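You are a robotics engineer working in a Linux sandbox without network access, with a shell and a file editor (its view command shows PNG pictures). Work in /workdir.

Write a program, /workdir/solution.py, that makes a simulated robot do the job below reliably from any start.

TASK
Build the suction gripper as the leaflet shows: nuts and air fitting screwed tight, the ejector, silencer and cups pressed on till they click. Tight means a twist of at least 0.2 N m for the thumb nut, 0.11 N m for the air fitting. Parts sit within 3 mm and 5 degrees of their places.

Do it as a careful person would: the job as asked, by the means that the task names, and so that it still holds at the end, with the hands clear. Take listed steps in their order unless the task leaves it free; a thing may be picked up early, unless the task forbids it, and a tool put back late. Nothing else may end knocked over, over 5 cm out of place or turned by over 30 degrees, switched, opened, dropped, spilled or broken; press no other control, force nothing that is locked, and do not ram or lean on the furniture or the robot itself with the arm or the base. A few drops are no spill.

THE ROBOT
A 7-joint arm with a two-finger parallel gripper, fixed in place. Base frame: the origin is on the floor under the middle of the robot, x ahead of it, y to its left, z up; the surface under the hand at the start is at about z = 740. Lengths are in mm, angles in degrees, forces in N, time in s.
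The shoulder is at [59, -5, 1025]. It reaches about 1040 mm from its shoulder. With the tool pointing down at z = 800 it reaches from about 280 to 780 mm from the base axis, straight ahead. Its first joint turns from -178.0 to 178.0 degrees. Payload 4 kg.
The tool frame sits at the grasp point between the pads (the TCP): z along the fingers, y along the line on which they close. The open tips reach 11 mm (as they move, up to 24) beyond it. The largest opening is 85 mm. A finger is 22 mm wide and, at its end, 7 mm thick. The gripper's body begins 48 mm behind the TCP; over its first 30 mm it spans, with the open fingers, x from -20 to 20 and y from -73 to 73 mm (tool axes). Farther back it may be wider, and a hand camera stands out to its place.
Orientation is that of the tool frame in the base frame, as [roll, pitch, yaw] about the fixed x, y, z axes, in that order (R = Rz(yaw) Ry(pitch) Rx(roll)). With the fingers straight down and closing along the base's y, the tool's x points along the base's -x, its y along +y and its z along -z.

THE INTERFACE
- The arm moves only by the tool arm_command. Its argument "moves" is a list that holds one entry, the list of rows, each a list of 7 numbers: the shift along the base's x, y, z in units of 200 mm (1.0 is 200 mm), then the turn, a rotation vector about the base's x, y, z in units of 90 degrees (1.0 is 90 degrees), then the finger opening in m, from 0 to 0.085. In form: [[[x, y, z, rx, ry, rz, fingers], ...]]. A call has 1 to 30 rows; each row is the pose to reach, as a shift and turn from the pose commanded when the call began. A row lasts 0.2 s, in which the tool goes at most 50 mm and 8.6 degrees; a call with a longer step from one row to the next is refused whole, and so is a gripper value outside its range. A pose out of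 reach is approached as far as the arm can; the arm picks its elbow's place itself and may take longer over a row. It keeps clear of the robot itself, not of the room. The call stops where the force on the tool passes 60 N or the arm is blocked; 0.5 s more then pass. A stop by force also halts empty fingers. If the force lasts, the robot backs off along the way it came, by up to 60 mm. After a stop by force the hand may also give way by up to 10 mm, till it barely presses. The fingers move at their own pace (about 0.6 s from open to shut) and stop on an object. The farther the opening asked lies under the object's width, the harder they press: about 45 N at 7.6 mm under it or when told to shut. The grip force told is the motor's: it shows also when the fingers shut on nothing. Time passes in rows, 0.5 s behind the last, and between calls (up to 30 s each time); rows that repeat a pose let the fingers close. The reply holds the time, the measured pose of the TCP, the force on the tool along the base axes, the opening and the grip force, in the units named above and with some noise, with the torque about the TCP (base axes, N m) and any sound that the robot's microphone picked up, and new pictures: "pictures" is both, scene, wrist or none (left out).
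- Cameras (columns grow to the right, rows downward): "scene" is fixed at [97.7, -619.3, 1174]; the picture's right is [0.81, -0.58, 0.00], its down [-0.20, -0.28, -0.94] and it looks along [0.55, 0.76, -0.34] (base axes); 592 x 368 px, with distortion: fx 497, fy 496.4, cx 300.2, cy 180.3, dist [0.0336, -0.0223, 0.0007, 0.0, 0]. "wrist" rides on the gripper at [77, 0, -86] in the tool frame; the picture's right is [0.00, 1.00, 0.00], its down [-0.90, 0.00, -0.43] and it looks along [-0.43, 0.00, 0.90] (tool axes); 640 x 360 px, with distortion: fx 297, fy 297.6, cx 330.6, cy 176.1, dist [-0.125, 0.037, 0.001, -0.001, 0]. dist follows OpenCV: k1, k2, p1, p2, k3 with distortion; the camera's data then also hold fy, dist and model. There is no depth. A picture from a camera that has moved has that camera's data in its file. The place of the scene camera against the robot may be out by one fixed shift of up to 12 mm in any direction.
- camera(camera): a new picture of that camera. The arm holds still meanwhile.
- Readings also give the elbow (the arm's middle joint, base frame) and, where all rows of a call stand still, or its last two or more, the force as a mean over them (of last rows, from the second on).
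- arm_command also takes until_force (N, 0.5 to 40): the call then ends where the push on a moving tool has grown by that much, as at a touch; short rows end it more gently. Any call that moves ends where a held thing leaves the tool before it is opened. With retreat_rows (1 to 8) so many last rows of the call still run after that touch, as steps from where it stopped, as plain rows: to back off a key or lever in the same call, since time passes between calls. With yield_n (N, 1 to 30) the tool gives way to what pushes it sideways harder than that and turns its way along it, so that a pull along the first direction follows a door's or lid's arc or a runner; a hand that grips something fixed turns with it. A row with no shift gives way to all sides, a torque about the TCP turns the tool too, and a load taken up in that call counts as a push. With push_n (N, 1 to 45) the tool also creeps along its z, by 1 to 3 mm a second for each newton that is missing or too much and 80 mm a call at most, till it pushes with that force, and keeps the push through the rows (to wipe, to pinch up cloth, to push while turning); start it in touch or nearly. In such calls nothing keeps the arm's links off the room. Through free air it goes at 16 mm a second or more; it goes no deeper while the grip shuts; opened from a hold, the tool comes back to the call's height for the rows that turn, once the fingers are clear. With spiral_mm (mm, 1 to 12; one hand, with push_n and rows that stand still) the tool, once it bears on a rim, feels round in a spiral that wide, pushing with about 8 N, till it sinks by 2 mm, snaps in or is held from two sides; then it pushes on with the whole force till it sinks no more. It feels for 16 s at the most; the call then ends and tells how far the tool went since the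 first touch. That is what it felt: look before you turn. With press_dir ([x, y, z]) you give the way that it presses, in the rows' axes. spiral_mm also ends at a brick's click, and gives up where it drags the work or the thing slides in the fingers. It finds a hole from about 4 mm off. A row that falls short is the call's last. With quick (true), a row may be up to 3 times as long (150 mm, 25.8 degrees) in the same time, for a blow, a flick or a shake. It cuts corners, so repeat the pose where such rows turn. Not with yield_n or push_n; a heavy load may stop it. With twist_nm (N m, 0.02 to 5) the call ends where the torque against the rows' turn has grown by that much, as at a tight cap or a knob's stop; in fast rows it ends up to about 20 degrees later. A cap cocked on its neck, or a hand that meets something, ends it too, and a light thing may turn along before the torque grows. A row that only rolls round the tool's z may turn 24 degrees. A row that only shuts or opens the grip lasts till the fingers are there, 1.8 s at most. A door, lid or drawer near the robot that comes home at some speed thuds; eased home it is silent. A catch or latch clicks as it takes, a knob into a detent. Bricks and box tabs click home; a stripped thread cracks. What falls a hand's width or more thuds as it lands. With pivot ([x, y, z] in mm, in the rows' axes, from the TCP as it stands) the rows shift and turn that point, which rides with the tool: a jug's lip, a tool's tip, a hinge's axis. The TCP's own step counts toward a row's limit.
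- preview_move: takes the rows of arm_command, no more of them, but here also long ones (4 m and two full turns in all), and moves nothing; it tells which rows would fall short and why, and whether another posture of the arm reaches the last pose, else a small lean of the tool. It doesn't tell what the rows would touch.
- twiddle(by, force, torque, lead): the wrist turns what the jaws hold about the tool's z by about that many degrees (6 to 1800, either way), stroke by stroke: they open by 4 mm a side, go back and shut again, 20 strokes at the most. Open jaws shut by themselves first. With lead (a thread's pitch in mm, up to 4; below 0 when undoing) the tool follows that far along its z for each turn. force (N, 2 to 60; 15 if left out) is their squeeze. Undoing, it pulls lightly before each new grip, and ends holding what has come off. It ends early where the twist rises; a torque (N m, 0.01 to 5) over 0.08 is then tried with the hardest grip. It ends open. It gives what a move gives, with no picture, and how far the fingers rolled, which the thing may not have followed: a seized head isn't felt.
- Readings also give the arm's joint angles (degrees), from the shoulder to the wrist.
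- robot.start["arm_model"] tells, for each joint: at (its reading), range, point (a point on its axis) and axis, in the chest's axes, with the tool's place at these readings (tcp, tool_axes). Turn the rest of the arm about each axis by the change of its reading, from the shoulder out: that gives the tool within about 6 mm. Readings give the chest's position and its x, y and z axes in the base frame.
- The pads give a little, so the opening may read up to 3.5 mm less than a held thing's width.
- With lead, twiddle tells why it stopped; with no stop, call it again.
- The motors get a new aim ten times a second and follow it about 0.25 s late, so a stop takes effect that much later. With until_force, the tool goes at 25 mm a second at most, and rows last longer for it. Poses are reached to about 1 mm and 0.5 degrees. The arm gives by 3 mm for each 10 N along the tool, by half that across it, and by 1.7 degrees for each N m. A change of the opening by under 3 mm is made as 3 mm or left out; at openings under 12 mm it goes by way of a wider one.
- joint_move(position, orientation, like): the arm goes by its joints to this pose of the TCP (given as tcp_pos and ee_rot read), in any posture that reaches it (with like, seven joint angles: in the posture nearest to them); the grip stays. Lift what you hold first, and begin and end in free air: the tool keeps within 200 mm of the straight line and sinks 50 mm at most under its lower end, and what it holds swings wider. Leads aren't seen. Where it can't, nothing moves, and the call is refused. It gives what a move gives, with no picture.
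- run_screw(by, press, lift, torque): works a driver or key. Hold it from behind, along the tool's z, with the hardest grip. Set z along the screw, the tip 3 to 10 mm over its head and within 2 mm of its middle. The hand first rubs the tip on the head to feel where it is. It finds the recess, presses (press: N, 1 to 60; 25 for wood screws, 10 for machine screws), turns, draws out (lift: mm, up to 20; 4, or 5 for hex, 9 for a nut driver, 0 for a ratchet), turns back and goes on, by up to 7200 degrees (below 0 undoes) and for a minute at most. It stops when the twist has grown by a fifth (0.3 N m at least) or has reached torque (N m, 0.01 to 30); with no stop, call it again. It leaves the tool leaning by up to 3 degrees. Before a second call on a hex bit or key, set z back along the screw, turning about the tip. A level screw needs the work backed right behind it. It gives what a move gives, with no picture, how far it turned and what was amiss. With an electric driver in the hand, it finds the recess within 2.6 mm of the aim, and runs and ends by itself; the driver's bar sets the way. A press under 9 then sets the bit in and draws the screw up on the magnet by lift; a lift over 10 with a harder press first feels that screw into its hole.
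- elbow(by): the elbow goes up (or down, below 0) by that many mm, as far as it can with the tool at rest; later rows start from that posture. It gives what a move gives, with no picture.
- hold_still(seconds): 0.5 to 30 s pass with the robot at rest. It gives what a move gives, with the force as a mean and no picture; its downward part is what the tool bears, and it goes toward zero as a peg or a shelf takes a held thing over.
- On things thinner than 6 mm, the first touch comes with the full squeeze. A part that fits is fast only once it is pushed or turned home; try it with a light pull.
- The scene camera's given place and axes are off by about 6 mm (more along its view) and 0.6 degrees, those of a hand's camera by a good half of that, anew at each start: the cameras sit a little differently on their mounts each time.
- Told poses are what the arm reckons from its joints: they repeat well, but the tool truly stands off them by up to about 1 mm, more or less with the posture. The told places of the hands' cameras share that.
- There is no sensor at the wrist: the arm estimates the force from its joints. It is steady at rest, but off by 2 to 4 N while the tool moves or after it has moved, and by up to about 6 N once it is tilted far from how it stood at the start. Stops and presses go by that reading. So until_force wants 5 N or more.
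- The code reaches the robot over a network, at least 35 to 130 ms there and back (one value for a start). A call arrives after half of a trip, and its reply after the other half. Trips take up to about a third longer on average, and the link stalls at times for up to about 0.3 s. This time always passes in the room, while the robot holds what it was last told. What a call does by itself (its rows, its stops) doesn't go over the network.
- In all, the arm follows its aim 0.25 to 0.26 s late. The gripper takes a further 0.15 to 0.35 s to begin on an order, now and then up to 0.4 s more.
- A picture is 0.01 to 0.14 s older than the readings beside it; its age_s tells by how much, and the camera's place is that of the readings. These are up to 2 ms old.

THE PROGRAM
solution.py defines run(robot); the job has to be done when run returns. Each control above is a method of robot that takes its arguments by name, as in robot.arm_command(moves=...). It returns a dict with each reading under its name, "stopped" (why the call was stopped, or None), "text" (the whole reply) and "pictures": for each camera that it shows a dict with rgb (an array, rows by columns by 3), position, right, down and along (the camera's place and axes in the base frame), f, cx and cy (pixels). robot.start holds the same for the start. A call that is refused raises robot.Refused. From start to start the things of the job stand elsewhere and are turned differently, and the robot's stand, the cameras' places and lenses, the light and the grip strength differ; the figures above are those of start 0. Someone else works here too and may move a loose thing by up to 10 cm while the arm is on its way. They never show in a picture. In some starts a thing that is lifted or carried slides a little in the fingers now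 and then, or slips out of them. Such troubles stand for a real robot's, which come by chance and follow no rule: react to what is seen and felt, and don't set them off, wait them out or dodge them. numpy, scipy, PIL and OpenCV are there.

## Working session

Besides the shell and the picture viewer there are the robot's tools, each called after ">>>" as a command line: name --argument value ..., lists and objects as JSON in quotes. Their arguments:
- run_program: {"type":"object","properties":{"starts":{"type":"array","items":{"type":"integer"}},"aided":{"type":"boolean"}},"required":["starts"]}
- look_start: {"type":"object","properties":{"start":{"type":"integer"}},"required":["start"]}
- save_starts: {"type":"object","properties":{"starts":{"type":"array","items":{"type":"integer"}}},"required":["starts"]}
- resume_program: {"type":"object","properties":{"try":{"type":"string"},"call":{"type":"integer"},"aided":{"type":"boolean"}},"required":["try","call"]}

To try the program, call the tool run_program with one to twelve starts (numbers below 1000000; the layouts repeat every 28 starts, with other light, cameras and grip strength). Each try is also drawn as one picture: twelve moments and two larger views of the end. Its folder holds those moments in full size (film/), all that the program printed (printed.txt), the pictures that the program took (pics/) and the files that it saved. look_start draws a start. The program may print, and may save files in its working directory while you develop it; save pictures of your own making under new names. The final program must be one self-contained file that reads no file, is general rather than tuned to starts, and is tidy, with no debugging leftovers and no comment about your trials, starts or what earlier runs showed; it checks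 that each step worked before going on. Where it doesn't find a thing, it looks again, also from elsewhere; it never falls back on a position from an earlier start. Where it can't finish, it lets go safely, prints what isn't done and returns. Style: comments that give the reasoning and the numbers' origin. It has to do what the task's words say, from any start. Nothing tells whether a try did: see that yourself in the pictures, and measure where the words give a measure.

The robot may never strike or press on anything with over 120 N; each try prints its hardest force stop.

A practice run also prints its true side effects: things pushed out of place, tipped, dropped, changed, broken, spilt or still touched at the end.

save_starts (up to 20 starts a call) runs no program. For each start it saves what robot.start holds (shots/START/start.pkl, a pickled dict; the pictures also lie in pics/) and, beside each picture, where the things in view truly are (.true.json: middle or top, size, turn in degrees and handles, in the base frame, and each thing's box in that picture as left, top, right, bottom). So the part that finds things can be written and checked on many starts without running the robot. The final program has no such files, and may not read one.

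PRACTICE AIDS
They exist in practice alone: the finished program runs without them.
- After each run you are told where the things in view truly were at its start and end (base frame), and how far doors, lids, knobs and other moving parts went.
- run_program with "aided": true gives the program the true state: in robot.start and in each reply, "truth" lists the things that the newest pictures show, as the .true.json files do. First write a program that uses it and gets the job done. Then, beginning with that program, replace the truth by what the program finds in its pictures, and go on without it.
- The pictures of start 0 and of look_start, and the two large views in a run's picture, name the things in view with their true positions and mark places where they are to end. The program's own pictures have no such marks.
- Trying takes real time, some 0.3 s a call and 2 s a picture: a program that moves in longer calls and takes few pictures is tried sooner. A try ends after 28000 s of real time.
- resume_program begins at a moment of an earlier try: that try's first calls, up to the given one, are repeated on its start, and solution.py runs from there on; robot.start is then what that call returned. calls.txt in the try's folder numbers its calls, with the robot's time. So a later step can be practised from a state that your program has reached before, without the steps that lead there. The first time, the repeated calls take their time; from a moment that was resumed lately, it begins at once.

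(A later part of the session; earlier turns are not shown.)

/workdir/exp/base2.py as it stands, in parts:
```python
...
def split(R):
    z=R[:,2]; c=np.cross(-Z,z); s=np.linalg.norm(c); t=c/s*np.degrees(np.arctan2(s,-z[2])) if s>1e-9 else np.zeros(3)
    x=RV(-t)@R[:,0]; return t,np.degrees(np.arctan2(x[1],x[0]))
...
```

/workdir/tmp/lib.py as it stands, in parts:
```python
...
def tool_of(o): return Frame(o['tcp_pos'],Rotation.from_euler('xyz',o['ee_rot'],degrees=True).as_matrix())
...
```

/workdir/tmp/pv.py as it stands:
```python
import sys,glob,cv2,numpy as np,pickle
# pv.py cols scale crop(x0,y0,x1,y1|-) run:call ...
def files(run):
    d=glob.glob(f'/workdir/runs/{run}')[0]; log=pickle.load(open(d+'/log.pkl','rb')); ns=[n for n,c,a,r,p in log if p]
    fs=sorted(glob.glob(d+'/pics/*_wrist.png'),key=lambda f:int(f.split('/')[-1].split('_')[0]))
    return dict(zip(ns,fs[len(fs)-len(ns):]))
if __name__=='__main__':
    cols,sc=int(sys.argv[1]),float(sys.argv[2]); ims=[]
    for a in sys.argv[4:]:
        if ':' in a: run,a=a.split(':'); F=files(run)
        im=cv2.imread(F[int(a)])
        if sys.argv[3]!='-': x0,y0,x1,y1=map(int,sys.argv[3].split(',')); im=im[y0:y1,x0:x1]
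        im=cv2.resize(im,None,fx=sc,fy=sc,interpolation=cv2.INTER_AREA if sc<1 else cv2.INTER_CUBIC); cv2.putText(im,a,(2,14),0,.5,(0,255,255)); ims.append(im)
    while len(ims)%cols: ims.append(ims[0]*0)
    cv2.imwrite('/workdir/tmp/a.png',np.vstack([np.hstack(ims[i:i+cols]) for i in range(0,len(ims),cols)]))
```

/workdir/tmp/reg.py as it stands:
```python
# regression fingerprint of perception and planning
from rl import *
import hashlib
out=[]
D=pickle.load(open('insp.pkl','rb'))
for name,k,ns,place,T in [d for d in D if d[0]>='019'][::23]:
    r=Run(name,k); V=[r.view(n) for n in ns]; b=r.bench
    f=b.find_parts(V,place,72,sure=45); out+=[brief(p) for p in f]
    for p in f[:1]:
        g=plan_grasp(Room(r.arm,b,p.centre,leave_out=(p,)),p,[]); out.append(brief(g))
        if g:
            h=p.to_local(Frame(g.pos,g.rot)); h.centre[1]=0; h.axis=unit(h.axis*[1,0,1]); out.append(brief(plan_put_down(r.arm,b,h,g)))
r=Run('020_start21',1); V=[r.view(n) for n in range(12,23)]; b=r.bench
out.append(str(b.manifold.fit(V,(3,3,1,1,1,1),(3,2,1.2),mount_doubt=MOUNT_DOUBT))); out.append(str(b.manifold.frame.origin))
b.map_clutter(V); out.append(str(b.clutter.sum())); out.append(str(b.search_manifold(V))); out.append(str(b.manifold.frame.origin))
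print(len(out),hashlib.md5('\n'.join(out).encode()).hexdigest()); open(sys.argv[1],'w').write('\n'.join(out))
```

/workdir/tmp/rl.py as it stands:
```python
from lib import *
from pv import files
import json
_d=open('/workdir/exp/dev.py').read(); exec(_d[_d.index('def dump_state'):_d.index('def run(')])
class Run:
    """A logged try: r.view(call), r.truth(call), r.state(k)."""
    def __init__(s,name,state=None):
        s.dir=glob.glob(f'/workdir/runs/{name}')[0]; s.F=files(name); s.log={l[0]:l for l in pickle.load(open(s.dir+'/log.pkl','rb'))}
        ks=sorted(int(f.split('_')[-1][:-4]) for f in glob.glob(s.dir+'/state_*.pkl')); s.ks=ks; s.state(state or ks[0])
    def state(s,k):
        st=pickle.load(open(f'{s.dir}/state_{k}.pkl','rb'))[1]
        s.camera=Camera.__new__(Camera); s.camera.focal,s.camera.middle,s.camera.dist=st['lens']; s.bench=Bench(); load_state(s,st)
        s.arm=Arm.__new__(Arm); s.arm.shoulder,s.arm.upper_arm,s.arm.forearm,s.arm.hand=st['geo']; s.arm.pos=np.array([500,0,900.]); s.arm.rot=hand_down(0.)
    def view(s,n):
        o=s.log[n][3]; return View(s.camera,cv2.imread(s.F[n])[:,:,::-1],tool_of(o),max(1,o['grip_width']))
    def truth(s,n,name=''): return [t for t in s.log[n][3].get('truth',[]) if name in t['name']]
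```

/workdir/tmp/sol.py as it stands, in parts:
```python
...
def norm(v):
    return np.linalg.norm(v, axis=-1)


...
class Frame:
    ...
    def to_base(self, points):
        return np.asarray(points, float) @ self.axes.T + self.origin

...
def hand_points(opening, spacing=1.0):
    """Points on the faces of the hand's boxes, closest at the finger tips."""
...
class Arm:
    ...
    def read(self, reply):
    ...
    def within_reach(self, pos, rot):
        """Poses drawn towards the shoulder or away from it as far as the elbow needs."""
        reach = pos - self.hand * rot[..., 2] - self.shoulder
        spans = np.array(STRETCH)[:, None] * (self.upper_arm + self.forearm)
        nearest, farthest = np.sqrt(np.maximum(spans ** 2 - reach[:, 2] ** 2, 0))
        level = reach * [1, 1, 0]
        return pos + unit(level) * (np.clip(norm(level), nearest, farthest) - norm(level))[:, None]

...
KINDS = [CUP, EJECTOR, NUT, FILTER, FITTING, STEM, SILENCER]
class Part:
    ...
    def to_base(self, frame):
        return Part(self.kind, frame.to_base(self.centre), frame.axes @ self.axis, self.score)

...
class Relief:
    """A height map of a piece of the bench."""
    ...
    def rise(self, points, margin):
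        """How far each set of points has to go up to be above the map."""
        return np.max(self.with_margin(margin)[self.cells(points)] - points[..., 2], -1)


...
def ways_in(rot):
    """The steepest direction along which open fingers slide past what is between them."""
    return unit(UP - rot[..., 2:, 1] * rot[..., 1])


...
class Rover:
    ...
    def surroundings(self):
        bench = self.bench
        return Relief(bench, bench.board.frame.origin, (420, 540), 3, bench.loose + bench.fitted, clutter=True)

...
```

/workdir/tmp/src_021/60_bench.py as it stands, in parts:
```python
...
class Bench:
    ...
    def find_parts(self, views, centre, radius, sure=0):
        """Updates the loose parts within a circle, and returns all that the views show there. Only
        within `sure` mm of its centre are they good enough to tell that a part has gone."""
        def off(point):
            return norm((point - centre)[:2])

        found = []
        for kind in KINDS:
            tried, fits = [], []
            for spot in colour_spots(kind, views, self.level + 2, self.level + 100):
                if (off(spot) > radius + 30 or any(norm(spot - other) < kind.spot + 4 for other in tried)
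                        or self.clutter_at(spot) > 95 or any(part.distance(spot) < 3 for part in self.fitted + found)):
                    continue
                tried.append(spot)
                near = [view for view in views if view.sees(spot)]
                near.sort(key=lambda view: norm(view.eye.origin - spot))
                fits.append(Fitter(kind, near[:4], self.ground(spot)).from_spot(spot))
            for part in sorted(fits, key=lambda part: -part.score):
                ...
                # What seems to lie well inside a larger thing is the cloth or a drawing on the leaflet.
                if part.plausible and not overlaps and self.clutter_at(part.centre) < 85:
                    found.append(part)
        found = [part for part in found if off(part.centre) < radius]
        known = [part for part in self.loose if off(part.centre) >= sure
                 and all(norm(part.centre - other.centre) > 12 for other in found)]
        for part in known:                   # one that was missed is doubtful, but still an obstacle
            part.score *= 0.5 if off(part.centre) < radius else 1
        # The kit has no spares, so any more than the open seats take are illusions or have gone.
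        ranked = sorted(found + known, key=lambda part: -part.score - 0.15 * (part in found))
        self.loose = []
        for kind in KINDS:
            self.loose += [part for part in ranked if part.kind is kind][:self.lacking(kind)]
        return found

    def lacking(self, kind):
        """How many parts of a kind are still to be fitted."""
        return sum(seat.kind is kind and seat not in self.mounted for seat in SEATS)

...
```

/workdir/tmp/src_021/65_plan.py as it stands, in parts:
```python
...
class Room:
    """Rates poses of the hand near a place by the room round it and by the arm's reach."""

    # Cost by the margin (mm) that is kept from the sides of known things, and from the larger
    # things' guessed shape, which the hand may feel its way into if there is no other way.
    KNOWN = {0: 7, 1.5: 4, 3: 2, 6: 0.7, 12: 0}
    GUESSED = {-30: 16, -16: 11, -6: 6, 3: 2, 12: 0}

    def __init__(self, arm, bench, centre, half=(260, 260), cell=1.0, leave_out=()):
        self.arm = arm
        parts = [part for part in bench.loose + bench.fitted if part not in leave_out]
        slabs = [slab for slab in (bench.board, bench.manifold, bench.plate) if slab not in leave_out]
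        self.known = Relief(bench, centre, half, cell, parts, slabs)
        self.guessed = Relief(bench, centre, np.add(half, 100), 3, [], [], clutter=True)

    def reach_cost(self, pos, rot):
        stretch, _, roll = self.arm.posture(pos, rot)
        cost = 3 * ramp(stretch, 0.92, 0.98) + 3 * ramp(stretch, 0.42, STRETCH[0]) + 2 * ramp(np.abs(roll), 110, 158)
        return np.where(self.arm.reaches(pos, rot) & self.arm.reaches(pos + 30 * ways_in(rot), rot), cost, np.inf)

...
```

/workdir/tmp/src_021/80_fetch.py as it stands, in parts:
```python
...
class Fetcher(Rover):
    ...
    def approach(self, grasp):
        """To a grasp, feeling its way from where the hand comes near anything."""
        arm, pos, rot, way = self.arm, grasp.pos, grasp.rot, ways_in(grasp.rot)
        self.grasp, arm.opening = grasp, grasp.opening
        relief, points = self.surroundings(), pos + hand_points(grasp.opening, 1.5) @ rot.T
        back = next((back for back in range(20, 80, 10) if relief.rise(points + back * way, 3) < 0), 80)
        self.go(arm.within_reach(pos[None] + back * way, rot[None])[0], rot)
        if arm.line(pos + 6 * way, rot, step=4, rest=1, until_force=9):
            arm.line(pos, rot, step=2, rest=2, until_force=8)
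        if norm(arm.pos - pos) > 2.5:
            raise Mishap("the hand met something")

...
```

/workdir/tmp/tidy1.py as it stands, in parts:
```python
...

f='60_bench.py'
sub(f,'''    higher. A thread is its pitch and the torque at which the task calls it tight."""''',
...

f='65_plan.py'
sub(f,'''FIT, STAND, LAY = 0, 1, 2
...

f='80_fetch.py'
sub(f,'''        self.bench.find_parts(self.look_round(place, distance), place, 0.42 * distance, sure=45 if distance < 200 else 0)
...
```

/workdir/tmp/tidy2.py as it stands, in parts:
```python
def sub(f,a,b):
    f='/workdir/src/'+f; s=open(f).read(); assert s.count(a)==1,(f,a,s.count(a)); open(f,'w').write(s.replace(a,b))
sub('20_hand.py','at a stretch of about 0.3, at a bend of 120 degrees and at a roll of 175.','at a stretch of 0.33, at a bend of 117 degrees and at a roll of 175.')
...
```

```bash
cd /workdir && python3 - <<'E'
import glob,re,numpy as np
for d in sorted(glob.glob('runs/02[01]_*')):
    s=open(d+'/log.txt').read(); s=s[:s.index('fit silencer')] if 'fit silencer' in s else s
    out=[]
    for l in s.split('\n'):
        if l.lstrip().startswith('found'):
            for m in re.finditer(r'<silencer \[(.*?)\] ax\[.*?\] s([\d.]+)>',l):
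                p=np.array(m.group(1).split(),float)
                for o in out:
                    if np.linalg.norm(o[0]-p)<15: o[1].append(m.group(2)[1:]); break
                else: out.append((p,[m.group(2)[1:]]))
    print(d[-8:],' | '.join(f"{o[0].round().astype(int)} {' '.join(o[1][:4])}" for o in out))
E
```

```text
_start20 [ 503 -213  760] .31
_start21 [431 -60 762] .38 .39
_start22 [730 -67 761] .41
_start23 [ 840 -210  752] .40 .46
_start24 [ 683 -210  762] .44
_start25 [ 451 -147  762] .25
_start26 [ 561 -240  762] .36
_start27 [475 -94 752] .33 .34
_start46 [ 649 -240  762] .46 .47 .37 | [758  18 766] .32 .26
_start64 [545 274 762] .40 .32 .32
_start71 [636 -91 760] .32
_start96 [310 -10 752] .33
start117 [597 -75 763] .28 .43
start121 [ 471 -131  762] .41
start123 [ 586 -178  762] .35 .41 .30 .39 | [760 254 766] .22 .20
start124 [310 -10 752] .37
start127 [636 -92 762] .30
start128 [ 814 -189  762] .43
start130 [ 649 -239  762] .44 .36
start132 [ 503 -213  762] .27
start133 [430 -59 763] .38 .40
start135 [ 840 -211  752] .39 | [612 160 807] .26
start137 [ 451 -147  761] .33 | [582  58 803] .24
start138 [ 561 -240  762] .34
```

```bash
cd /workdir/tmp && cat > q4.py <<'E'
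from rl import *
import collections
res=[]
for d in sorted(glob.glob('/workdir/runs/02[01]_*')):
    r=Run(d.split('/')[-1]); b=r.bench; G=Relief(b,b.board.frame.origin,(420,540),3,[],[],clutter=True)
    for n,l in r.log.items():
        if l[2].get('until_force')==8 and l[3]['grip_width']>15:
            T=tool_of(l[3]); P=T.to_base(hand_points(l[3]['grip_width'],1.5)); w=ways_in(T.axes); row=[]
            for m,mx in ((3,80),(24,80)):
                k=next((k for k in range(20,mx,10) if G.rise(P+k*w,m)<0),mx); p=T.origin+k*w
                row+=[k,round(float(norm(r.arm.within_reach(p[None],T.axes[None])[0]-p)),1)]
            res.append(row+[d[-8:],n])
print(len(res),collections.Counter((a[0],a[2]) for a in res)); print([a for a in res if a[3]>0])
E
python3 q4.py
```

```text
648 Counter({(20, 20): 636, (20, 60): 2, (80, 80): 2, (40, 80): 2, (20, 40): 2, (20, 30): 1, (20, 70): 1, (30, 70): 1, (20, 80): 1})
[]
```

```bash
cd /workdir && cat > tmp/tidy3.py <<'EOF'
def sub(f,a,b):
    f='/workdir/src/'+f; s=open(f).read(); assert s.count(a)==1,(f,a,s.count(a)); open(f,'w').write(s.replace(a,b))
sub('60_bench.py','''        # The kit has no spares, so any more than the open seats take are illusions or have gone.
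''','''        # The kit has no spares, so any more than the open seats take are illusions or have gone. But
        # as the new find may be the illusion, it does not push a well-seen part off the map.
''')
sub('60_bench.py','''        for kind in KINDS:
            self.loose += [part for part in ranked if part.kind is kind][:self.lacking(kind)]
''','''        for kind in filter(self.lacking, KINDS):
            for rank, part in enumerate(part for part in ranked if part.kind is kind):
                if rank < self.lacking(kind) or (part in known and part.score > 0.24):
                    self.loose.append(part)
''')
sub('65_plan.py','''    # things' guessed shape, which the hand may feel its way into if there is no other way.
''','''    # things' guessed shape, which the hand may feel its way into if there is no other way.
    # That shape is mapped at its foot, and the bin's rim stands out some 20 mm farther.
''')
sub('65_plan.py','''    GUESSED = {-30: 16, -16: 11, -6: 6, 3: 2, 12: 0}
''','''    GUESSED = {-30: 16, -16: 11, -6: 6, 3: 2.5, 12: 1, 24: 0}
''')
sub('65_plan.py','''    def reach_cost(self, pos, rot):
''','''    def is_clear(self, points):
        """Whether the hand may go to these points without feeling its way."""
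        return self.known.rise(points, 3) < 0 and self.guessed.rise(points, 24) < 0

    def reach_cost(self, pos, rot):
''')
sub('80_fetch.py','''        relief, points = self.surroundings(), pos + hand_points(grasp.opening, 1.5) @ rot.T
        back = next((back for back in range(20, 80, 10) if relief.rise(points + back * way, 3) < 0), 80)
''','''        room, points = Room(arm, self.bench, pos, cell=3), pos + hand_points(grasp.opening, 1.5) @ rot.T
        back = next((back for back in range(20, 80, 10) if room.is_clear(points + back * way)), 80)
''')
EOF
python3 tmp/tidy3.py && cd tmp && python3 reg.py reg_c.txt && diff reg_b.txt reg_c.txt; cd .. && ./dev.sh
```

```text
43 2afe4e4e78f82c41c273a7c4d1dd99be
21,22c21,22
< <G0 [697.2   46.69 785.04] lean0 yaw-45 w32/45 c0.0 d0.0>
< <G0 [503.02  10.01 784.99] lean0 yaw-0 w32/44 c0.8 d0.0>
---
> <G0 [697.2   46.69 790.04] lean0 yaw-30 w32/45 c0.7 d0.0>
> <G0 [503.02  10.01 789.99] lean0 yaw-0 w32/44 c0.8 d0.0>
26c26
< <G0 [ 736.03 -144.47  775.4 ] lean0 yaw-15 w32/45 c3.2 d0.0>
---
> <G0 [ 736.03 -144.47  775.4 ] lean0 yaw-15 w32/45 c3.7 d0.0>
37c37
< <G0 [661.54 306.75 778.58] lean0 yaw15 w27/40 c0.8 d0.0>
---
> <G0 [661.54 306.75 778.58] lean0 yaw15 w27/40 c1.8 d0.0>
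```

```bash
cd /workdir && sed -i 's/GUESSED = {-30: 16, -16: 11, -6: 6, 3: 2.5, 12: 1, 24: 0}/GUESSED = {-30: 16, -16: 11, -6: 6, 3: 2, 12: 0.5, 24: 0}/' src/65_plan.py && cd tmp && python3 reg.py reg_c.txt && diff reg_b.txt reg_c.txt; cd .. && ./dev.sh
```

```text
43 12c42524d5223697d5721e8848ce6869
21c21
< <G0 [697.2   46.69 785.04] lean0 yaw-45 w32/45 c0.0 d0.0>
---
> <G0 [697.2   46.69 785.04] lean0 yaw-45 w32/45 c0.5 d0.0>
37c37
< <G0 [661.54 306.75 778.58] lean0 yaw15 w27/40 c0.8 d0.0>
---
> <G0 [661.54 306.75 778.58] lean0 yaw15 w27/40 c1.3 d0.0>
```

>>> run_program --starts '[140,141,142,143,144,146,147,148,150,153,154,157]'

```text
start 140: the program ran to its end; ended at 1400 s after 352 calls; force stops 0; side effects: none; picture: runs/022_start140/film.png
truly, at the start (base frame, mm): gripper manifold middle [654.0, 30.0, 778.0], turned -90.0 degrees; bronze filter middle [431.0, 300.0, 747.0], turned 100.0 degrees; cup stem middle [651.0, -94.0, 779.0], turned 66.0 degrees; bronze filter middle [693.0, 228.0, 757.0], turned 151.0 degrees; cup stem middle [531.0, -93.0, 779.0], turned -131.0 degrees; bronze filter middle [431.0, 108.0, 747.0], turned -111.0 degrees; cup stem middle [455.0, 255.0, 779.0], turned 21.0 degrees; bronze filter middle [432.0, 149.0, 747.0], turned 57.0 degrees; cup stem middle [577.0, 354.0, 769.0], turned 102.0 degrees; clamp plate middle [493.0, 30.0, 770.0], turned -90.0 degrees; thumb nut middle [705.0, 350.0, 749.0], turned -33.0 degrees; thumb nut middle [477.0, 329.0, 757.0], turned -59.0 degrees; air fitting middle [766.0, -36.0, 761.0], turned -131.0 degrees; ejector cartridge middle [595.0, -126.0, 761.0], turned 65.0 degrees; silencer middle [558.0, -180.0, 765.0], turned -90.0 degrees; suction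 cup middle [460.0, -181.0, 765.0], turned 164.0 degrees
truly, at the end (base frame, mm): gripper manifold middle [655.0, 31.0, 778.0], turned -91.0 degrees; cup stem middle [608.0, 63.0, 807.0], turned 80.0 degrees; cup stem middle [607.0, -1.0, 807.0], turned -117.0 degrees; cup stem middle [659.0, -1.0, 807.0], turned 20.0 degrees; cup stem middle [660.0, 63.0, 807.0], turned 101.0 degrees; clamp plate middle [634.0, 31.0, 804.0], turned -91.0 degrees; thumb nut middle [633.0, -47.0, 805.0], turned -55.0 degrees; thumb nut middle [635.0, 109.0, 805.0], turned -83.0 degrees; air fitting middle [696.0, -10.0, 796.0], turned 165.0 degrees; silencer middle [697.0, 70.0, 827.0], turned 16.0 degrees; suction cup middle [659.0, -1.0, 842.0], turned 179.0 degrees; suction cup middle [608.0, 63.0, 842.0], turned 135.0 degrees; suction cup middle [660.0, 63.0, 842.0], turned -113.0 degrees; suction cup middle [607.0, -1.0, 842.0], turned -6.0 degrees; suction gripper kit board middle [608.0, 30.0, 749.0], turned -90.0 degrees
The suction gripper is built.
seats 17 real 2625

start 141: the program ran to its end; ended at 1590 s after 436 calls; force stops 0; side effects: none; picture: runs/022_start141/film.png
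truly, at the start (base frame, mm): gripper manifold middle [654.0, 30.0, 778.0], turned -90.0 degrees; bronze filter middle [573.0, 379.0, 747.0], turned -84.0 degrees; cup stem middle [764.0, 308.0, 779.0], turned -50.0 degrees; bronze filter middle [509.0, 207.0, 757.0], turned 92.0 degrees; cup stem middle [530.0, 257.0, 779.0], turned -42.0 degrees; bronze filter middle [701.0, 328.0, 757.0], turned -19.0 degrees; cup stem middle [620.0, 303.0, 779.0], turned 72.0 degrees; bronze filter middle [757.0, 237.0, 757.0], turned 76.0 degrees; cup stem middle [480.0, 338.0, 779.0], turned 147.0 degrees; clamp plate middle [525.0, -1.0, 770.0], turned 89.0 degrees; thumb nut middle [436.0, 183.0, 752.0], turned -125.0 degrees; thumb nut middle [444.0, 252.0, 757.0], turned -41.0 degrees; air fitting middle [575.0, -247.0, 761.0], turned 157.0 degrees; ejector cartridge middle [648.0, -101.0, 761.0], turned -8.0 degrees; silencer middle [515.0, -221.0, 761.0], turned 166.0 degrees; suction cup middle [752.0, 170.0, 765.0], turned -128.0 degrees
truly, at the end (base frame, mm): gripper manifold middle [655.0, 30.0, 778.0], turned -91.0 degrees; cup stem middle [607.0, -1.0, 807.0], turned -51.0 degrees; cup stem middle [660.0, 62.0, 807.0], turned -43.0 degrees; cup stem middle [659.0, -2.0, 807.0], turned 71.0 degrees; cup stem middle [608.0, 63.0, 807.0], turned 147.0 degrees; clamp plate middle [633.0, 30.0, 804.0], turned -91.0 degrees; thumb nut middle [633.0, -47.0, 805.0], turned 163.0 degrees; thumb nut middle [635.0, 109.0, 805.0], turned -63.0 degrees; air fitting middle [696.0, -10.0, 796.0], turned 39.0 degrees; ejector cartridge middle [697.0, 70.0, 794.0], turned 46.0 degrees; silencer middle [697.0, 70.0, 827.0], turned -6.0 degrees; suction cup middle [659.0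, -2.0, 842.0], turned -129.0 degrees; suction cup middle [607.0, -1.0, 842.0], turned -120.0 degrees; suction cup middle [660.0, 62.0, 842.0], turned -131.0 degrees; suction cup middle [608.0, 63.0, 842.0], turned -68.0 degrees; suction gripper kit board middle [608.0, 30.0, 749.0], turned -90.0 degrees
The suction gripper is built.
seats 17 real 2862 #172 s now the measured one; #258  hold what they should

start 142: the program ran to its end; ended at 1461 s after 387 calls; force stops 0; side effects: none; picture: runs/022_start142/film.png
truly, at the start (base frame, mm): gripper manifold middle [582.0, 1.0, 778.0], turned -99.0 degrees; bronze filter middle [727.0, 163.0, 750.0], turned 15.0 degrees; cup stem middle [423.0, 364.0, 749.0], turned 38.0 degrees; bronze filter middle [712.0, -34.0, 757.0], turned -149.0 degrees; cup stem middle [478.0, 172.0, 779.0], turned 1.0 degrees; bronze filter middle [704.0, 258.0, 757.0], turned -169.0 degrees; cup stem middle [390.0, 238.0, 779.0], turned 174.0 degrees; bronze filter middle [566.0, 158.0, 757.0], turned 109.0 degrees; cup stem middle [598.0, 271.0, 779.0], turned 99.0 degrees; clamp plate middle [438.0, -17.0, 770.0], turned -89.0 degrees; thumb nut middle [628.0, 190.0, 757.0], turned -160.0 degrees; thumb nut middle [486.0, 313.0, 747.0], turned -44.0 degrees; air fitting middle [564.0, -149.0, 761.0], turned 47.0 degrees; ejector cartridge middle [770.0, -305.0, 751.0], turned 179.0 degrees; silencer middle [465.0, -143.0, 761.0], turned -72.0 degrees; suction cup middle [711.0, -84.0, 765.0], turned 61.0 degrees
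truly, at the end (base frame, mm): gripper manifold middle [583.0, 1.0, 778.0], turned -100.0 degrees; cup stem middle [531.0, -22.0, 807.0], turned -19.0 degrees; cup stem middle [542.0, 41.0, 807.0], turned 0.0 degrees; cup stem middle [582.0, -31.0, 807.0], turned 173.0 degrees; cup stem middle [593.0, 32.0, 807.0], turned 98.0 degrees; clamp plate middle [562.0, 6.0, 804.0], turned -100.0 degrees; thumb nut middle [548.0, -72.0, 805.0], turned 179.0 degrees; thumb nut middle [576.0, 82.0, 805.0], turned -67.0 degrees; air fitting middle [617.0, -45.0, 796.0], turned 141.0 degrees; ejector cartridge middle [631.0, 33.0, 794.0], turned -150.0 degrees; silencer middle [631.0, 34.0, 827.0], turned -9.0 degrees; suction cup middle [582.0, -31.0, 842.0], turned 61.0 degrees; suction cup middle [531.0, -22.0, 842.0], turned -138.0 degrees; suction cup middle [593.0, 32.0, 842.0], turned 18.0 degrees; suction cup middle [542.0, 41.0, 842.0], turned 150.0 degrees; suction gripper kit board middle [553.0, -16.0, 749.0], turned -89.0 degrees
The suction gripper is built.
seats 17 real 2655 #279  hold what they should

start 143: the program ran to its end; ended at 1863 s after 565 calls; force stops 0; side effects: none; picture: runs/022_start143/film.png
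truly, at the start (base frame, mm): gripper manifold middle [604.0, -20.0, 778.0], turned -90.0 degrees; bronze filter middle [505.0, 306.0, 747.0], turned 103.0 degrees; cup stem middle [710.0, 244.0, 779.0], turned 173.0 degrees; bronze filter middle [469.0, 245.0, 757.0], turned 89.0 degrees; cup stem middle [472.0, 98.0, 779.0], turned -99.0 degrees; bronze filter middle [522.0, 240.0, 757.0], turned 167.0 degrees; cup stem middle [700.0, 73.0, 779.0], turned -27.0 degrees; bronze filter middle [670.0, 238.0, 757.0], turned -76.0 degrees; cup stem middle [380.0, 141.0, 769.0], turned -137.0 degrees; clamp plate middle [443.0, -20.0, 770.0], turned -90.0 degrees; thumb nut middle [436.0, 297.0, 753.0], turned -5.0 degrees; thumb nut middle [555.0, 201.0, 757.0], turned 72.0 degrees; air fitting middle [715.0, -225.0, 761.0], turned 85.0 degrees; ejector cartridge middle [779.0, -348.0, 751.0], turned -59.0 degrees; silencer middle [584.0, -159.0, 761.0], turned -5.0 degrees; suction cup middle [713.0, -17.0, 765.0], turned -154.0 degrees
truly, at the end (base frame, mm): gripper manifold middle [605.0, -21.0, 778.0], turned -92.0 degrees; cup stem middle [557.0, -52.0, 807.0], turned -163.0 degrees; cup stem middle [611.0, 11.0, 807.0], turned -100.0 degrees; cup stem middle [559.0, 12.0, 807.0], turned -28.0 degrees; cup stem middle [608.0, -53.0, 807.0], turned -140.0 degrees; clamp plate middle [584.0, -20.0, 804.0], turned 88.0 degrees; thumb nut middle [581.0, -99.0, 805.0], turned 7.0 degrees; thumb nut middle [586.0, 57.0, 805.0], turned 49.0 degrees; air fitting middle [645.0, -63.0, 796.0], turned 31.0 degrees; ejector cartridge middle [648.0, 17.0, 794.0], turned 41.0 degrees; silencer middle [648.0, 17.0, 827.0], turned 34.0 degrees; suction cup middle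 [557.0, -52.0, 842.0], turned -139.0 degrees; suction cup middle [608.0, -53.0, 842.0], turned 137.0 degrees; suction cup middle [611.0, 11.0, 842.0], turned 76.0 degrees; suction cup middle [559.0, 12.0, 842.0], turned -4.0 degrees; suction gripper kit board middle [558.0, -20.0, 749.0], turned -90.0 degrees
The suction gripper is built.
seats 17 real 3097 #182 does not find its seat; #317 does not find its seat; #355  hold what they should; #369 s now the measured one; #412 the hand met something

start 144: the program ran to its end; ended at 1902 s after 540 calls; force stops 0; side effects: none; picture: runs/022_start144/film.png
truly, at the start (base frame, mm): gripper manifold middle [654.0, 180.0, 778.0], turned -90.0 degrees; bronze filter middle [673.0, 361.0, 757.0], turned 21.0 degrees; cup stem middle [730.0, 506.0, 769.0], turned -76.0 degrees; bronze filter middle [574.0, 391.0, 757.0], turned -180.0 degrees; cup stem middle [561.0, 84.0, 779.0], turned 176.0 degrees; bronze filter middle [565.0, 228.0, 757.0], turned -61.0 degrees; cup stem middle [590.0, 35.0, 779.0], turned -71.0 degrees; bronze filter middle [435.0, 391.0, 747.0], turned 119.0 degrees; cup stem middle [658.0, 468.0, 779.0], turned 78.0 degrees; clamp plate middle [472.0, 194.0, 770.0], turned 91.0 degrees; thumb nut middle [571.0, 465.0, 757.0], turned -62.0 degrees; thumb nut middle [516.0, 478.0, 757.0], turned -48.0 degrees; air fitting middle [426.0, 46.0, 751.0], turned -40.0 degrees; ejector cartridge middle [614.0, -98.0, 761.0], turned 141.0 degrees; silencer middle [715.0, -69.0, 761.0], turned 130.0 degrees; suction cup middle [741.0, 7.0, 765.0], turned -91.0 degrees
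truly, at the end (base frame, mm): gripper manifold middle [655.0, 180.0, 778.0], turned -91.0 degrees; cup stem middle [607.0, 149.0, 807.0], turned -63.0 degrees; cup stem middle [661.0, 212.0, 807.0], turned 177.0 degrees; cup stem middle [659.0, 148.0, 807.0], turned -56.0 degrees; cup stem middle [609.0, 213.0, 807.0], turned 64.0 degrees; clamp plate middle [634.0, 181.0, 804.0], turned 89.0 degrees; thumb nut middle [633.0, 102.0, 805.0], turned -67.0 degrees; thumb nut middle [636.0, 258.0, 805.0], turned -71.0 degrees; air fitting middle [697.0, 139.0, 796.0], turned 146.0 degrees; ejector cartridge middle [698.0, 219.0, 793.0], turned -9.0 degrees; silencer middle [698.0, 219.0, 827.0], turned 3.0 degrees; suction cup middle [659.0, 148.0, 842.0], turned -76.0 degrees; suction cup middle [609.0, 213.0, 842.0], turned 106.0 degrees; suction cup middle [607.0, 149.0, 842.0], turned 100.0 degrees; suction cup middle [661.0, 212.0, 842.0], turned -161.0 degrees; suction gripper kit board middle [608.0, 180.0, 749.0], turned -90.0 degrees
The suction gripper is built.
seats 17 real 3408 #241 does not find its seat; #317 does not find its seat

start 146: the program ran to its end; ended at 1638 s after 454 calls; force stops 0; side effects: none; picture: runs/022_start146/film.png
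truly, at the start (base frame, mm): gripper manifold middle [604.0, 80.0, 778.0], turned -90.0 degrees; bronze filter middle [490.0, 269.0, 757.0], turned 14.0 degrees; cup stem middle [793.0, 373.0, 749.0], turned 84.0 degrees; bronze filter middle [718.0, 14.0, 757.0], turned -31.0 degrees; cup stem middle [704.0, 86.0, 779.0], turned 88.0 degrees; bronze filter middle [693.0, 167.0, 757.0], turned -127.0 degrees; cup stem middle [783.0, 286.0, 753.0], turned -90.0 degrees; bronze filter middle [424.0, 399.0, 747.0], turned -6.0 degrees; cup stem middle [409.0, 265.0, 779.0], turned 149.0 degrees; clamp plate middle [443.0, 80.0, 770.0], turned -90.0 degrees; thumb nut middle [383.0, 320.0, 749.0], turned 52.0 degrees; thumb nut middle [517.0, 387.0, 757.0], turned -44.0 degrees; air fitting middle [674.0, -202.0, 761.0], turned -33.0 degrees; ejector cartridge middle [415.0, -167.0, 761.0], turned 59.0 degrees; silencer middle [615.0, -92.0, 761.0], turned 81.0 degrees; suction cup middle [497.0, -65.0, 765.0], turned -91.0 degrees
truly, at the end (base frame, mm): gripper manifold middle [604.0, 79.0, 778.0], turned -91.0 degrees; cup stem middle [557.0, 49.0, 807.0], turned 84.0 degrees; cup stem middle [610.0, 111.0, 807.0], turned 86.0 degrees; cup stem middle [558.0, 113.0, 807.0], turned -118.0 degrees; cup stem middle [608.0, 47.0, 807.0], turned 148.0 degrees; clamp plate middle [583.0, 80.0, 804.0], turned 88.0 degrees; thumb nut middle [582.0, 2.0, 805.0], turned 32.0 degrees; thumb nut middle [585.0, 158.0, 805.0], turned -67.0 degrees; air fitting middle [646.0, 38.0, 796.0], turned 139.0 degrees; ejector cartridge middle [647.0, 118.0, 793.0], turned 168.0 degrees; silencer middle [647.0, 118.0, 827.0], turned 169.0 degrees; suction cup middle [608.0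, 47.0, 842.0], turned -90.0 degrees; suction cup middle [558.0, 113.0, 842.0], turned 147.0 degrees; suction cup middle [557.0, 49.0, 842.0], turned -23.0 degrees; suction cup middle [610.0, 111.0, 842.0], turned 155.0 degrees; suction gripper kit board middle [558.0, 80.0, 749.0], turned -90.0 degrees
The suction gripper is built.
seats 17 real 2938 #198  hold what they should

start 147: the program ran to its end; ended at 2783 s after 896 calls; force stops 0; side effects: none; picture: runs/022_start147/film.png
truly, at the start (base frame, mm): gripper manifold middle [654.0, -20.0, 778.0], turned -90.0 degrees; bronze filter middle [527.0, 332.0, 747.0], turned -61.0 degrees; cup stem middle [668.0, 157.0, 779.0], turned 94.0 degrees; bronze filter middle [605.0, 243.0, 757.0], turned 64.0 degrees; cup stem middle [468.0, 234.0, 779.0], turned 91.0 degrees; bronze filter middle [563.0, 251.0, 757.0], turned 66.0 degrees; cup stem middle [743.0, 266.0, 779.0], turned -58.0 degrees; bronze filter middle [528.0, 95.0, 757.0], turned -104.0 degrees; cup stem middle [620.0, 195.0, 779.0], turned 143.0 degrees; clamp plate middle [493.0, -20.0, 770.0], turned -90.0 degrees; thumb nut middle [649.0, 304.0, 754.0], turned 0.0 degrees; thumb nut middle [477.0, 289.0, 757.0], turned -20.0 degrees; air fitting middle [793.0, -260.0, 751.0], turned 79.0 degrees; ejector cartridge middle [484.0, -170.0, 761.0], turned -92.0 degrees; silencer middle [563.0, 91.0, 761.0], turned 173.0 degrees; suction cup middle [755.0, 63.0, 765.0], turned -48.0 degrees
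truly, at the end (base frame, mm): gripper manifold middle [654.0, -20.0, 778.0], turned -90.0 degrees; cup stem middle [659.0, 12.0, 807.0], turned 95.0 degrees; cup stem middle [607.0, 13.0, 807.0], turned 90.0 degrees; cup stem middle [607.0, -51.0, 807.0], turned -60.0 degrees; cup stem middle [659.0, -52.0, 807.0], turned 143.0 degrees; clamp plate middle [633.0, -19.0, 804.0], turned 90.0 degrees; thumb nut middle [624.0, 217.0, 757.0], turned 35.0 degrees; thumb nut middle [633.0, 58.0, 805.0], turned -43.0 degrees; air fitting middle [793.0, -260.0, 751.0], turned 79.0 degrees; ejector cartridge middle [486.0, -171.0, 761.0], turned -26.0 degrees; silencer middle [560.0, 92.0, 762.0], turned 89.0 degrees; suction cup middle [755.0, 63.0, 765.0], turned -48.0 degrees; suction cup middle [692.0, -270.0, 765.0], turned -170.0 degrees; suction cup middle [767.0, -10.0, 765.0], turned 43.0 degrees; suction cup middle [566.0, -233.0, 765.0], turned 122.0 degrees; suction gripper kit board middle [608.0, -20.0, 749.0], turned -90.0 degrees
Not finished: there were too many mishaps. Not fitted: thumb nut, air fitting, ejector, silencer, cup, cup, cup, cup.
seats 9 real 3597 #205 does not find its seat; #229 does not find its seat; #252 does not find its seat; #275 does not find its seat; #298 does not find its seat; #321 does not find its seat; #344 does not find its seat; #367 does not find its seat; #390 does not find its seat; #413 does not find its seat; #436 does

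start 148: the program ran to its end; ended at 1521 s after 388 calls; force stops 0; side effects: none; picture: runs/022_start148/film.png
truly, at the start (base frame, mm): gripper manifold middle [600.0, 153.0, 778.0], turned 1.0 degrees; bronze filter middle [481.0, 316.0, 757.0], turned 97.0 degrees; cup stem middle [385.0, 390.0, 769.0], turned -6.0 degrees; bronze filter middle [661.0, 294.0, 757.0], turned 54.0 degrees; cup stem middle [540.0, 416.0, 779.0], turned 91.0 degrees; bronze filter middle [441.0, 535.0, 747.0], turned -115.0 degrees; cup stem middle [712.0, 295.0, 779.0], turned -83.0 degrees; bronze filter middle [705.0, 394.0, 757.0], turned -36.0 degrees; cup stem middle [558.0, 465.0, 779.0], turned -72.0 degrees; clamp plate middle [444.0, 191.0, 770.0], turned -91.0 degrees; thumb nut middle [661.0, 490.0, 757.0], turned -43.0 degrees; thumb nut middle [593.0, 292.0, 757.0], turned -29.0 degrees; air fitting middle [609.0, 39.0, 761.0], turned 3.0 degrees; ejector cartridge middle [706.0, -16.0, 761.0], turned 73.0 degrees; silencer middle [545.0, 275.0, 761.0], turned 100.0 degrees; suction cup middle [613.0, -99.0, 765.0], turned -138.0 degrees
truly, at the end (base frame, mm): gripper manifold middle [602.0, 153.0, 778.0], turned 0.0 degrees; cup stem middle [634.0, 158.0, 807.0], turned -6.0 degrees; cup stem middle [570.0, 158.0, 807.0], turned 91.0 degrees; cup stem middle [634.0, 106.0, 807.0], turned -83.0 degrees; cup stem middle [570.0, 106.0, 807.0], turned -72.0 degrees; clamp plate middle [601.0, 132.0, 804.0], turned -180.0 degrees; thumb nut middle [680.0, 133.0, 805.0], turned -49.0 degrees; thumb nut middle [524.0, 132.0, 805.0], turned -51.0 degrees; air fitting middle [641.0, 195.0, 796.0], turned 154.0 degrees; ejector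 cartridge middle [561.0, 195.0, 794.0], turned -72.0 degrees; silencer middle [561.0, 195.0, 827.0], turned 124.0 degrees; suction cup middle [570.0, 158.0, 842.0], turned -108.0 degrees; suction cup middle [634.0, 106.0, 842.0], turned -29.0 degrees; suction cup middle [570.0, 106.0, 842.0], turned 74.0 degrees; suction cup middle [634.0, 158.0, 842.0], turned -1.0 degrees; suction gripper kit board middle [559.0, 188.0, 749.0], turned -91.0 degrees
The suction gripper is built.
seats 17 real 2806

start 150: the program ran to its end; ended at 1422 s after 363 calls; force stops 0; side effects: none; picture: runs/022_start150/film.png
truly, at the start (base frame, mm): gripper manifold middle [604.0, 80.0, 778.0], turned -90.0 degrees; bronze filter middle [409.0, 202.0, 757.0], turned 36.0 degrees; cup stem middle [454.0, 378.0, 779.0], turned 115.0 degrees; bronze filter middle [682.0, 327.0, 757.0], turned -30.0 degrees; cup stem middle [381.0, 325.0, 769.0], turned 85.0 degrees; bronze filter middle [594.0, 363.0, 757.0], turned 88.0 degrees; cup stem middle [668.0, 413.0, 768.0], turned 10.0 degrees; bronze filter middle [402.0, 362.0, 757.0], turned 167.0 degrees; cup stem middle [475.0, 303.0, 779.0], turned -149.0 degrees; clamp plate middle [443.0, 80.0, 770.0], turned -90.0 degrees; thumb nut middle [507.0, 362.0, 757.0], turned -123.0 degrees; thumb nut middle [711.0, 150.0, 757.0], turned -124.0 degrees; air fitting middle [682.0, -170.0, 761.0], turned 28.0 degrees; ejector cartridge middle [766.0, -74.0, 751.0], turned 177.0 degrees; silencer middle [714.0, -117.0, 761.0], turned 123.0 degrees; suction cup middle [478.0, -138.0, 765.0], turned 178.0 degrees
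truly, at the end (base frame, mm): gripper manifold middle [605.0, 80.0, 778.0], turned -91.0 degrees; cup stem middle [610.0, 112.0, 807.0], turned 84.0 degrees; cup stem middle [557.0, 49.0, 807.0], turned -95.0 degrees; cup stem middle [558.0, 113.0, 807.0], turned -150.0 degrees; clamp plate middle [584.0, 81.0, 804.0], turned -91.0 degrees; thumb nut middle [583.0, 3.0, 805.0], turned -146.0 degrees; thumb nut middle [585.0, 159.0, 805.0], turned -149.0 degrees; air fitting middle [646.0, 40.0, 796.0], turned -8.0 degrees; ejector cartridge middle [648.0, 120.0, 794.0], turned 111.0 degrees; silencer middle [648.0, 119.0, 827.0], turned -161.0 degrees; suction cup middle [609.0, 48.0, 842.0], turned -167.0 degrees; suction cup middle [558.0, 113.0, 842.0], turned 52.0 degrees; suction cup middle [610.0, 112.0, 842.0], turned -31.0 degrees; suction cup middle [557.0, 49.0, 842.0], turned -59.0 degrees; suction gripper kit board middle [558.0, 80.0, 749.0], turned -90.0 degrees
The suction gripper is built.
seats 17 real 2656 #135 s now the measured one

start 153: the program ran to its end; ended at 1388 s after 353 calls; force stops 0; side effects: none; picture: runs/022_start153/film.png
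truly, at the start (base frame, mm): gripper manifold middle [626.0, 86.0, 778.0], turned 100.0 degrees; bronze filter middle [621.0, 321.0, 757.0], turned 53.0 degrees; cup stem middle [521.0, 105.0, 779.0], turned -16.0 degrees; bronze filter middle [505.0, 167.0, 757.0], turned -141.0 degrees; cup stem middle [701.0, 348.0, 779.0], turned 127.0 degrees; bronze filter middle [513.0, 64.0, 757.0], turned 90.0 degrees; cup stem middle [575.0, 301.0, 779.0], turned 53.0 degrees; cup stem middle [378.0, 77.0, 769.0], turned -11.0 degrees; clamp plate middle [443.0, 80.0, 770.0], turned -90.0 degrees; thumb nut middle [418.0, 376.0, 757.0], turned 16.0 degrees; thumb nut middle [386.0, 200.0, 752.0], turned 175.0 degrees; air fitting middle [371.0, -10.0, 751.0], turned 126.0 degrees; ejector cartridge middle [423.0, -82.0, 761.0], turned -43.0 degrees; silencer middle [659.0, -207.0, 761.0], turned -68.0 degrees; suction cup middle [530.0, -77.0, 765.0], turned 150.0 degrees; suction cup middle [604.0, -198.0, 765.0], turned 11.0 degrees
truly, at the end (base frame, mm): gripper manifold middle [628.0, 86.0, 778.0], turned 100.0 degrees; cup stem middle [629.0, 54.0, 807.0], turned -16.0 degrees; cup stem middle [669.0, 126.0, 807.0], turned 127.0 degrees; cup stem middle [680.0, 63.0, 807.0], turned 53.0 degrees; cup stem middle [618.0, 117.0, 807.0], turned -11.0 degrees; clamp plate middle [649.0, 90.0, 804.0], turned -80.0 degrees; thumb nut middle [662.0, 13.0, 805.0], turned -7.0 degrees; thumb nut middle [635.0, 167.0, 805.0], turned 129.0 degrees; air fitting middle [580.0, 118.0, 796.0], turned -147.0 degrees; ejector cartridge middle [593.0, 39.0, 794.0], turned 177.0 degrees; silencer middle [594.0, 39.0, 827.0], turned 171.0 degrees; suction cup middle [669.0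, 126.0, 842.0], turned -135.0 degrees; suction cup middle [680.0, 63.0, 842.0], turned 101.0 degrees; suction cup middle [629.0, 54.0, 842.0], turned -72.0 degrees; suction cup middle [618.0, 117.0, 842.0], turned 139.0 degrees; suction gripper kit board middle [558.0, 80.0, 749.0], turned -90.0 degrees
The suction gripper is built.
seats 17 real 2662

start 154: the program ran to its end; ended at 1867 s after 560 calls; force stops 0; side effects: none; picture: runs/022_start154/film.png
truly, at the start (base frame, mm): gripper manifold middle [604.0, 180.0, 778.0], turned -90.0 degrees; bronze filter middle [590.0, 452.0, 757.0], turned -23.0 degrees; cup stem middle [522.0, 304.0, 779.0], turned -158.0 degrees; bronze filter middle [689.0, 405.0, 757.0], turned -170.0 degrees; cup stem middle [477.0, 554.0, 749.0], turned -165.0 degrees; bronze filter middle [525.0, 449.0, 757.0], turned -60.0 degrees; cup stem middle [563.0, 396.0, 779.0], turned -11.0 degrees; bronze filter middle [398.0, 374.0, 757.0], turned 32.0 degrees; cup stem middle [531.0, 549.0, 749.0], turned 175.0 degrees; clamp plate middle [420.0, 200.0, 770.0], turned 85.0 degrees; thumb nut middle [698.0, 270.0, 757.0], turned -38.0 degrees; thumb nut middle [653.0, 451.0, 757.0], turned -165.0 degrees; air fitting middle [432.0, -20.0, 761.0], turned 4.0 degrees; ejector cartridge middle [449.0, 52.0, 761.0], turned 11.0 degrees; silencer middle [838.0, -69.0, 752.0], turned 169.0 degrees; suction cup middle [719.0, 223.0, 765.0], turned 91.0 degrees
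truly, at the end (base frame, mm): gripper manifold middle [604.0, 180.0, 778.0], turned -91.0 degrees; cup stem middle [609.0, 212.0, 807.0], turned -159.0 degrees; cup stem middle [557.0, 213.0, 807.0], turned -169.0 degrees; cup stem middle [609.0, 148.0, 807.0], turned -12.0 degrees; cup stem middle [557.0, 149.0, 807.0], turned -99.0 degrees; clamp plate middle [583.0, 181.0, 804.0], turned -90.0 degrees; thumb nut middle [584.0, 258.0, 805.0], turned -64.0 degrees; thumb nut middle [582.0, 102.0, 805.0], turned 169.0 degrees; air fitting middle [646.0, 140.0, 796.0], turned 141.0 degrees; ejector cartridge middle [646.0, 220.0, 793.0], turned 26.0 degrees; silencer middle [646.0, 220.0, 827.0], turned 56.0 degrees; suction cup middle [557.0, 149.0, 842.0], turned 106.0 degrees; suction cup middle [609.0, 148.0, 842.0], turned 177.0 degrees; suction cup middle [557.0, 213.0, 842.0], turned 154.0 degrees; suction cup middle [609.0, 212.0, 842.0], turned 70.0 degrees; suction gripper kit board middle [558.0, 180.0, 749.0], turned -90.0 degrees
The suction gripper is built.
seats 17 real 3062 #200 does not find its seat; #419 does not find its seat; #456 s now the measured one

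start 157: the program ran to its end; ended at 1400 s after 357 calls; force stops 0; side effects: none; picture: runs/022_start157/film.png
truly, at the start (base frame, mm): gripper manifold middle [554.0, 180.0, 778.0], turned -90.0 degrees; bronze filter middle [327.0, 416.0, 747.0], turned -169.0 degrees; cup stem middle [672.0, 359.0, 779.0], turned -121.0 degrees; bronze filter middle [632.0, 300.0, 757.0], turned 172.0 degrees; cup stem middle [328.0, 332.0, 769.0], turned -6.0 degrees; bronze filter middle [687.0, 422.0, 748.0], turned 90.0 degrees; cup stem middle [477.0, 476.0, 779.0], turned 49.0 degrees; bronze filter middle [397.0, 488.0, 757.0], turned 129.0 degrees; cup stem middle [541.0, 305.0, 779.0], turned 147.0 degrees; clamp plate middle [375.0, 126.0, 770.0], turned 90.0 degrees; thumb nut middle [461.0, 146.0, 757.0], turned 169.0 degrees; thumb nut middle [394.0, 281.0, 757.0], turned -122.0 degrees; air fitting middle [353.0, -36.0, 761.0], turned -14.0 degrees; ejector cartridge middle [698.0, 212.0, 751.0], turned -151.0 degrees; silencer middle [711.0, -40.0, 751.0], turned 74.0 degrees; suction cup middle [452.0, 205.0, 765.0], turned -9.0 degrees
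truly, at the end (base frame, mm): gripper manifold middle [554.0, 180.0, 778.0], turned -91.0 degrees; cup stem middle [507.0, 149.0, 807.0], turned -122.0 degrees; cup stem middle [508.0, 213.0, 807.0], turned -7.0 degrees; cup stem middle [559.0, 148.0, 807.0], turned 48.0 degrees; cup stem middle [560.0, 213.0, 807.0], turned 146.0 degrees; clamp plate middle [533.0, 180.0, 804.0], turned 89.0 degrees; thumb nut middle [533.0, 103.0, 805.0], turned 147.0 degrees; thumb nut middle [534.0, 259.0, 805.0], turned -145.0 degrees; air fitting middle [596.0, 140.0, 796.0], turned -26.0 degrees; ejector cartridge middle [597.0, 220.0, 793.0], turned -51.0 degrees; silencer middle [597.0, 220.0, 827.0], turned 146.0 degrees; suction cup middle [559.0, 148.0, 842.0], turned 6.0 degrees; suction cup middle [507.0, 149.0, 842.0], turned -10.0 degrees; suction cup middle [560.0, 213.0, 842.0], turned 121.0 degrees; suction cup middle [508.0, 213.0, 842.0], turned 44.0 degrees; suction gripper kit board middle [508.0, 180.0, 749.0], turned -90.0 degrees
The suction gripper is built.
seats 17 real 2562
```

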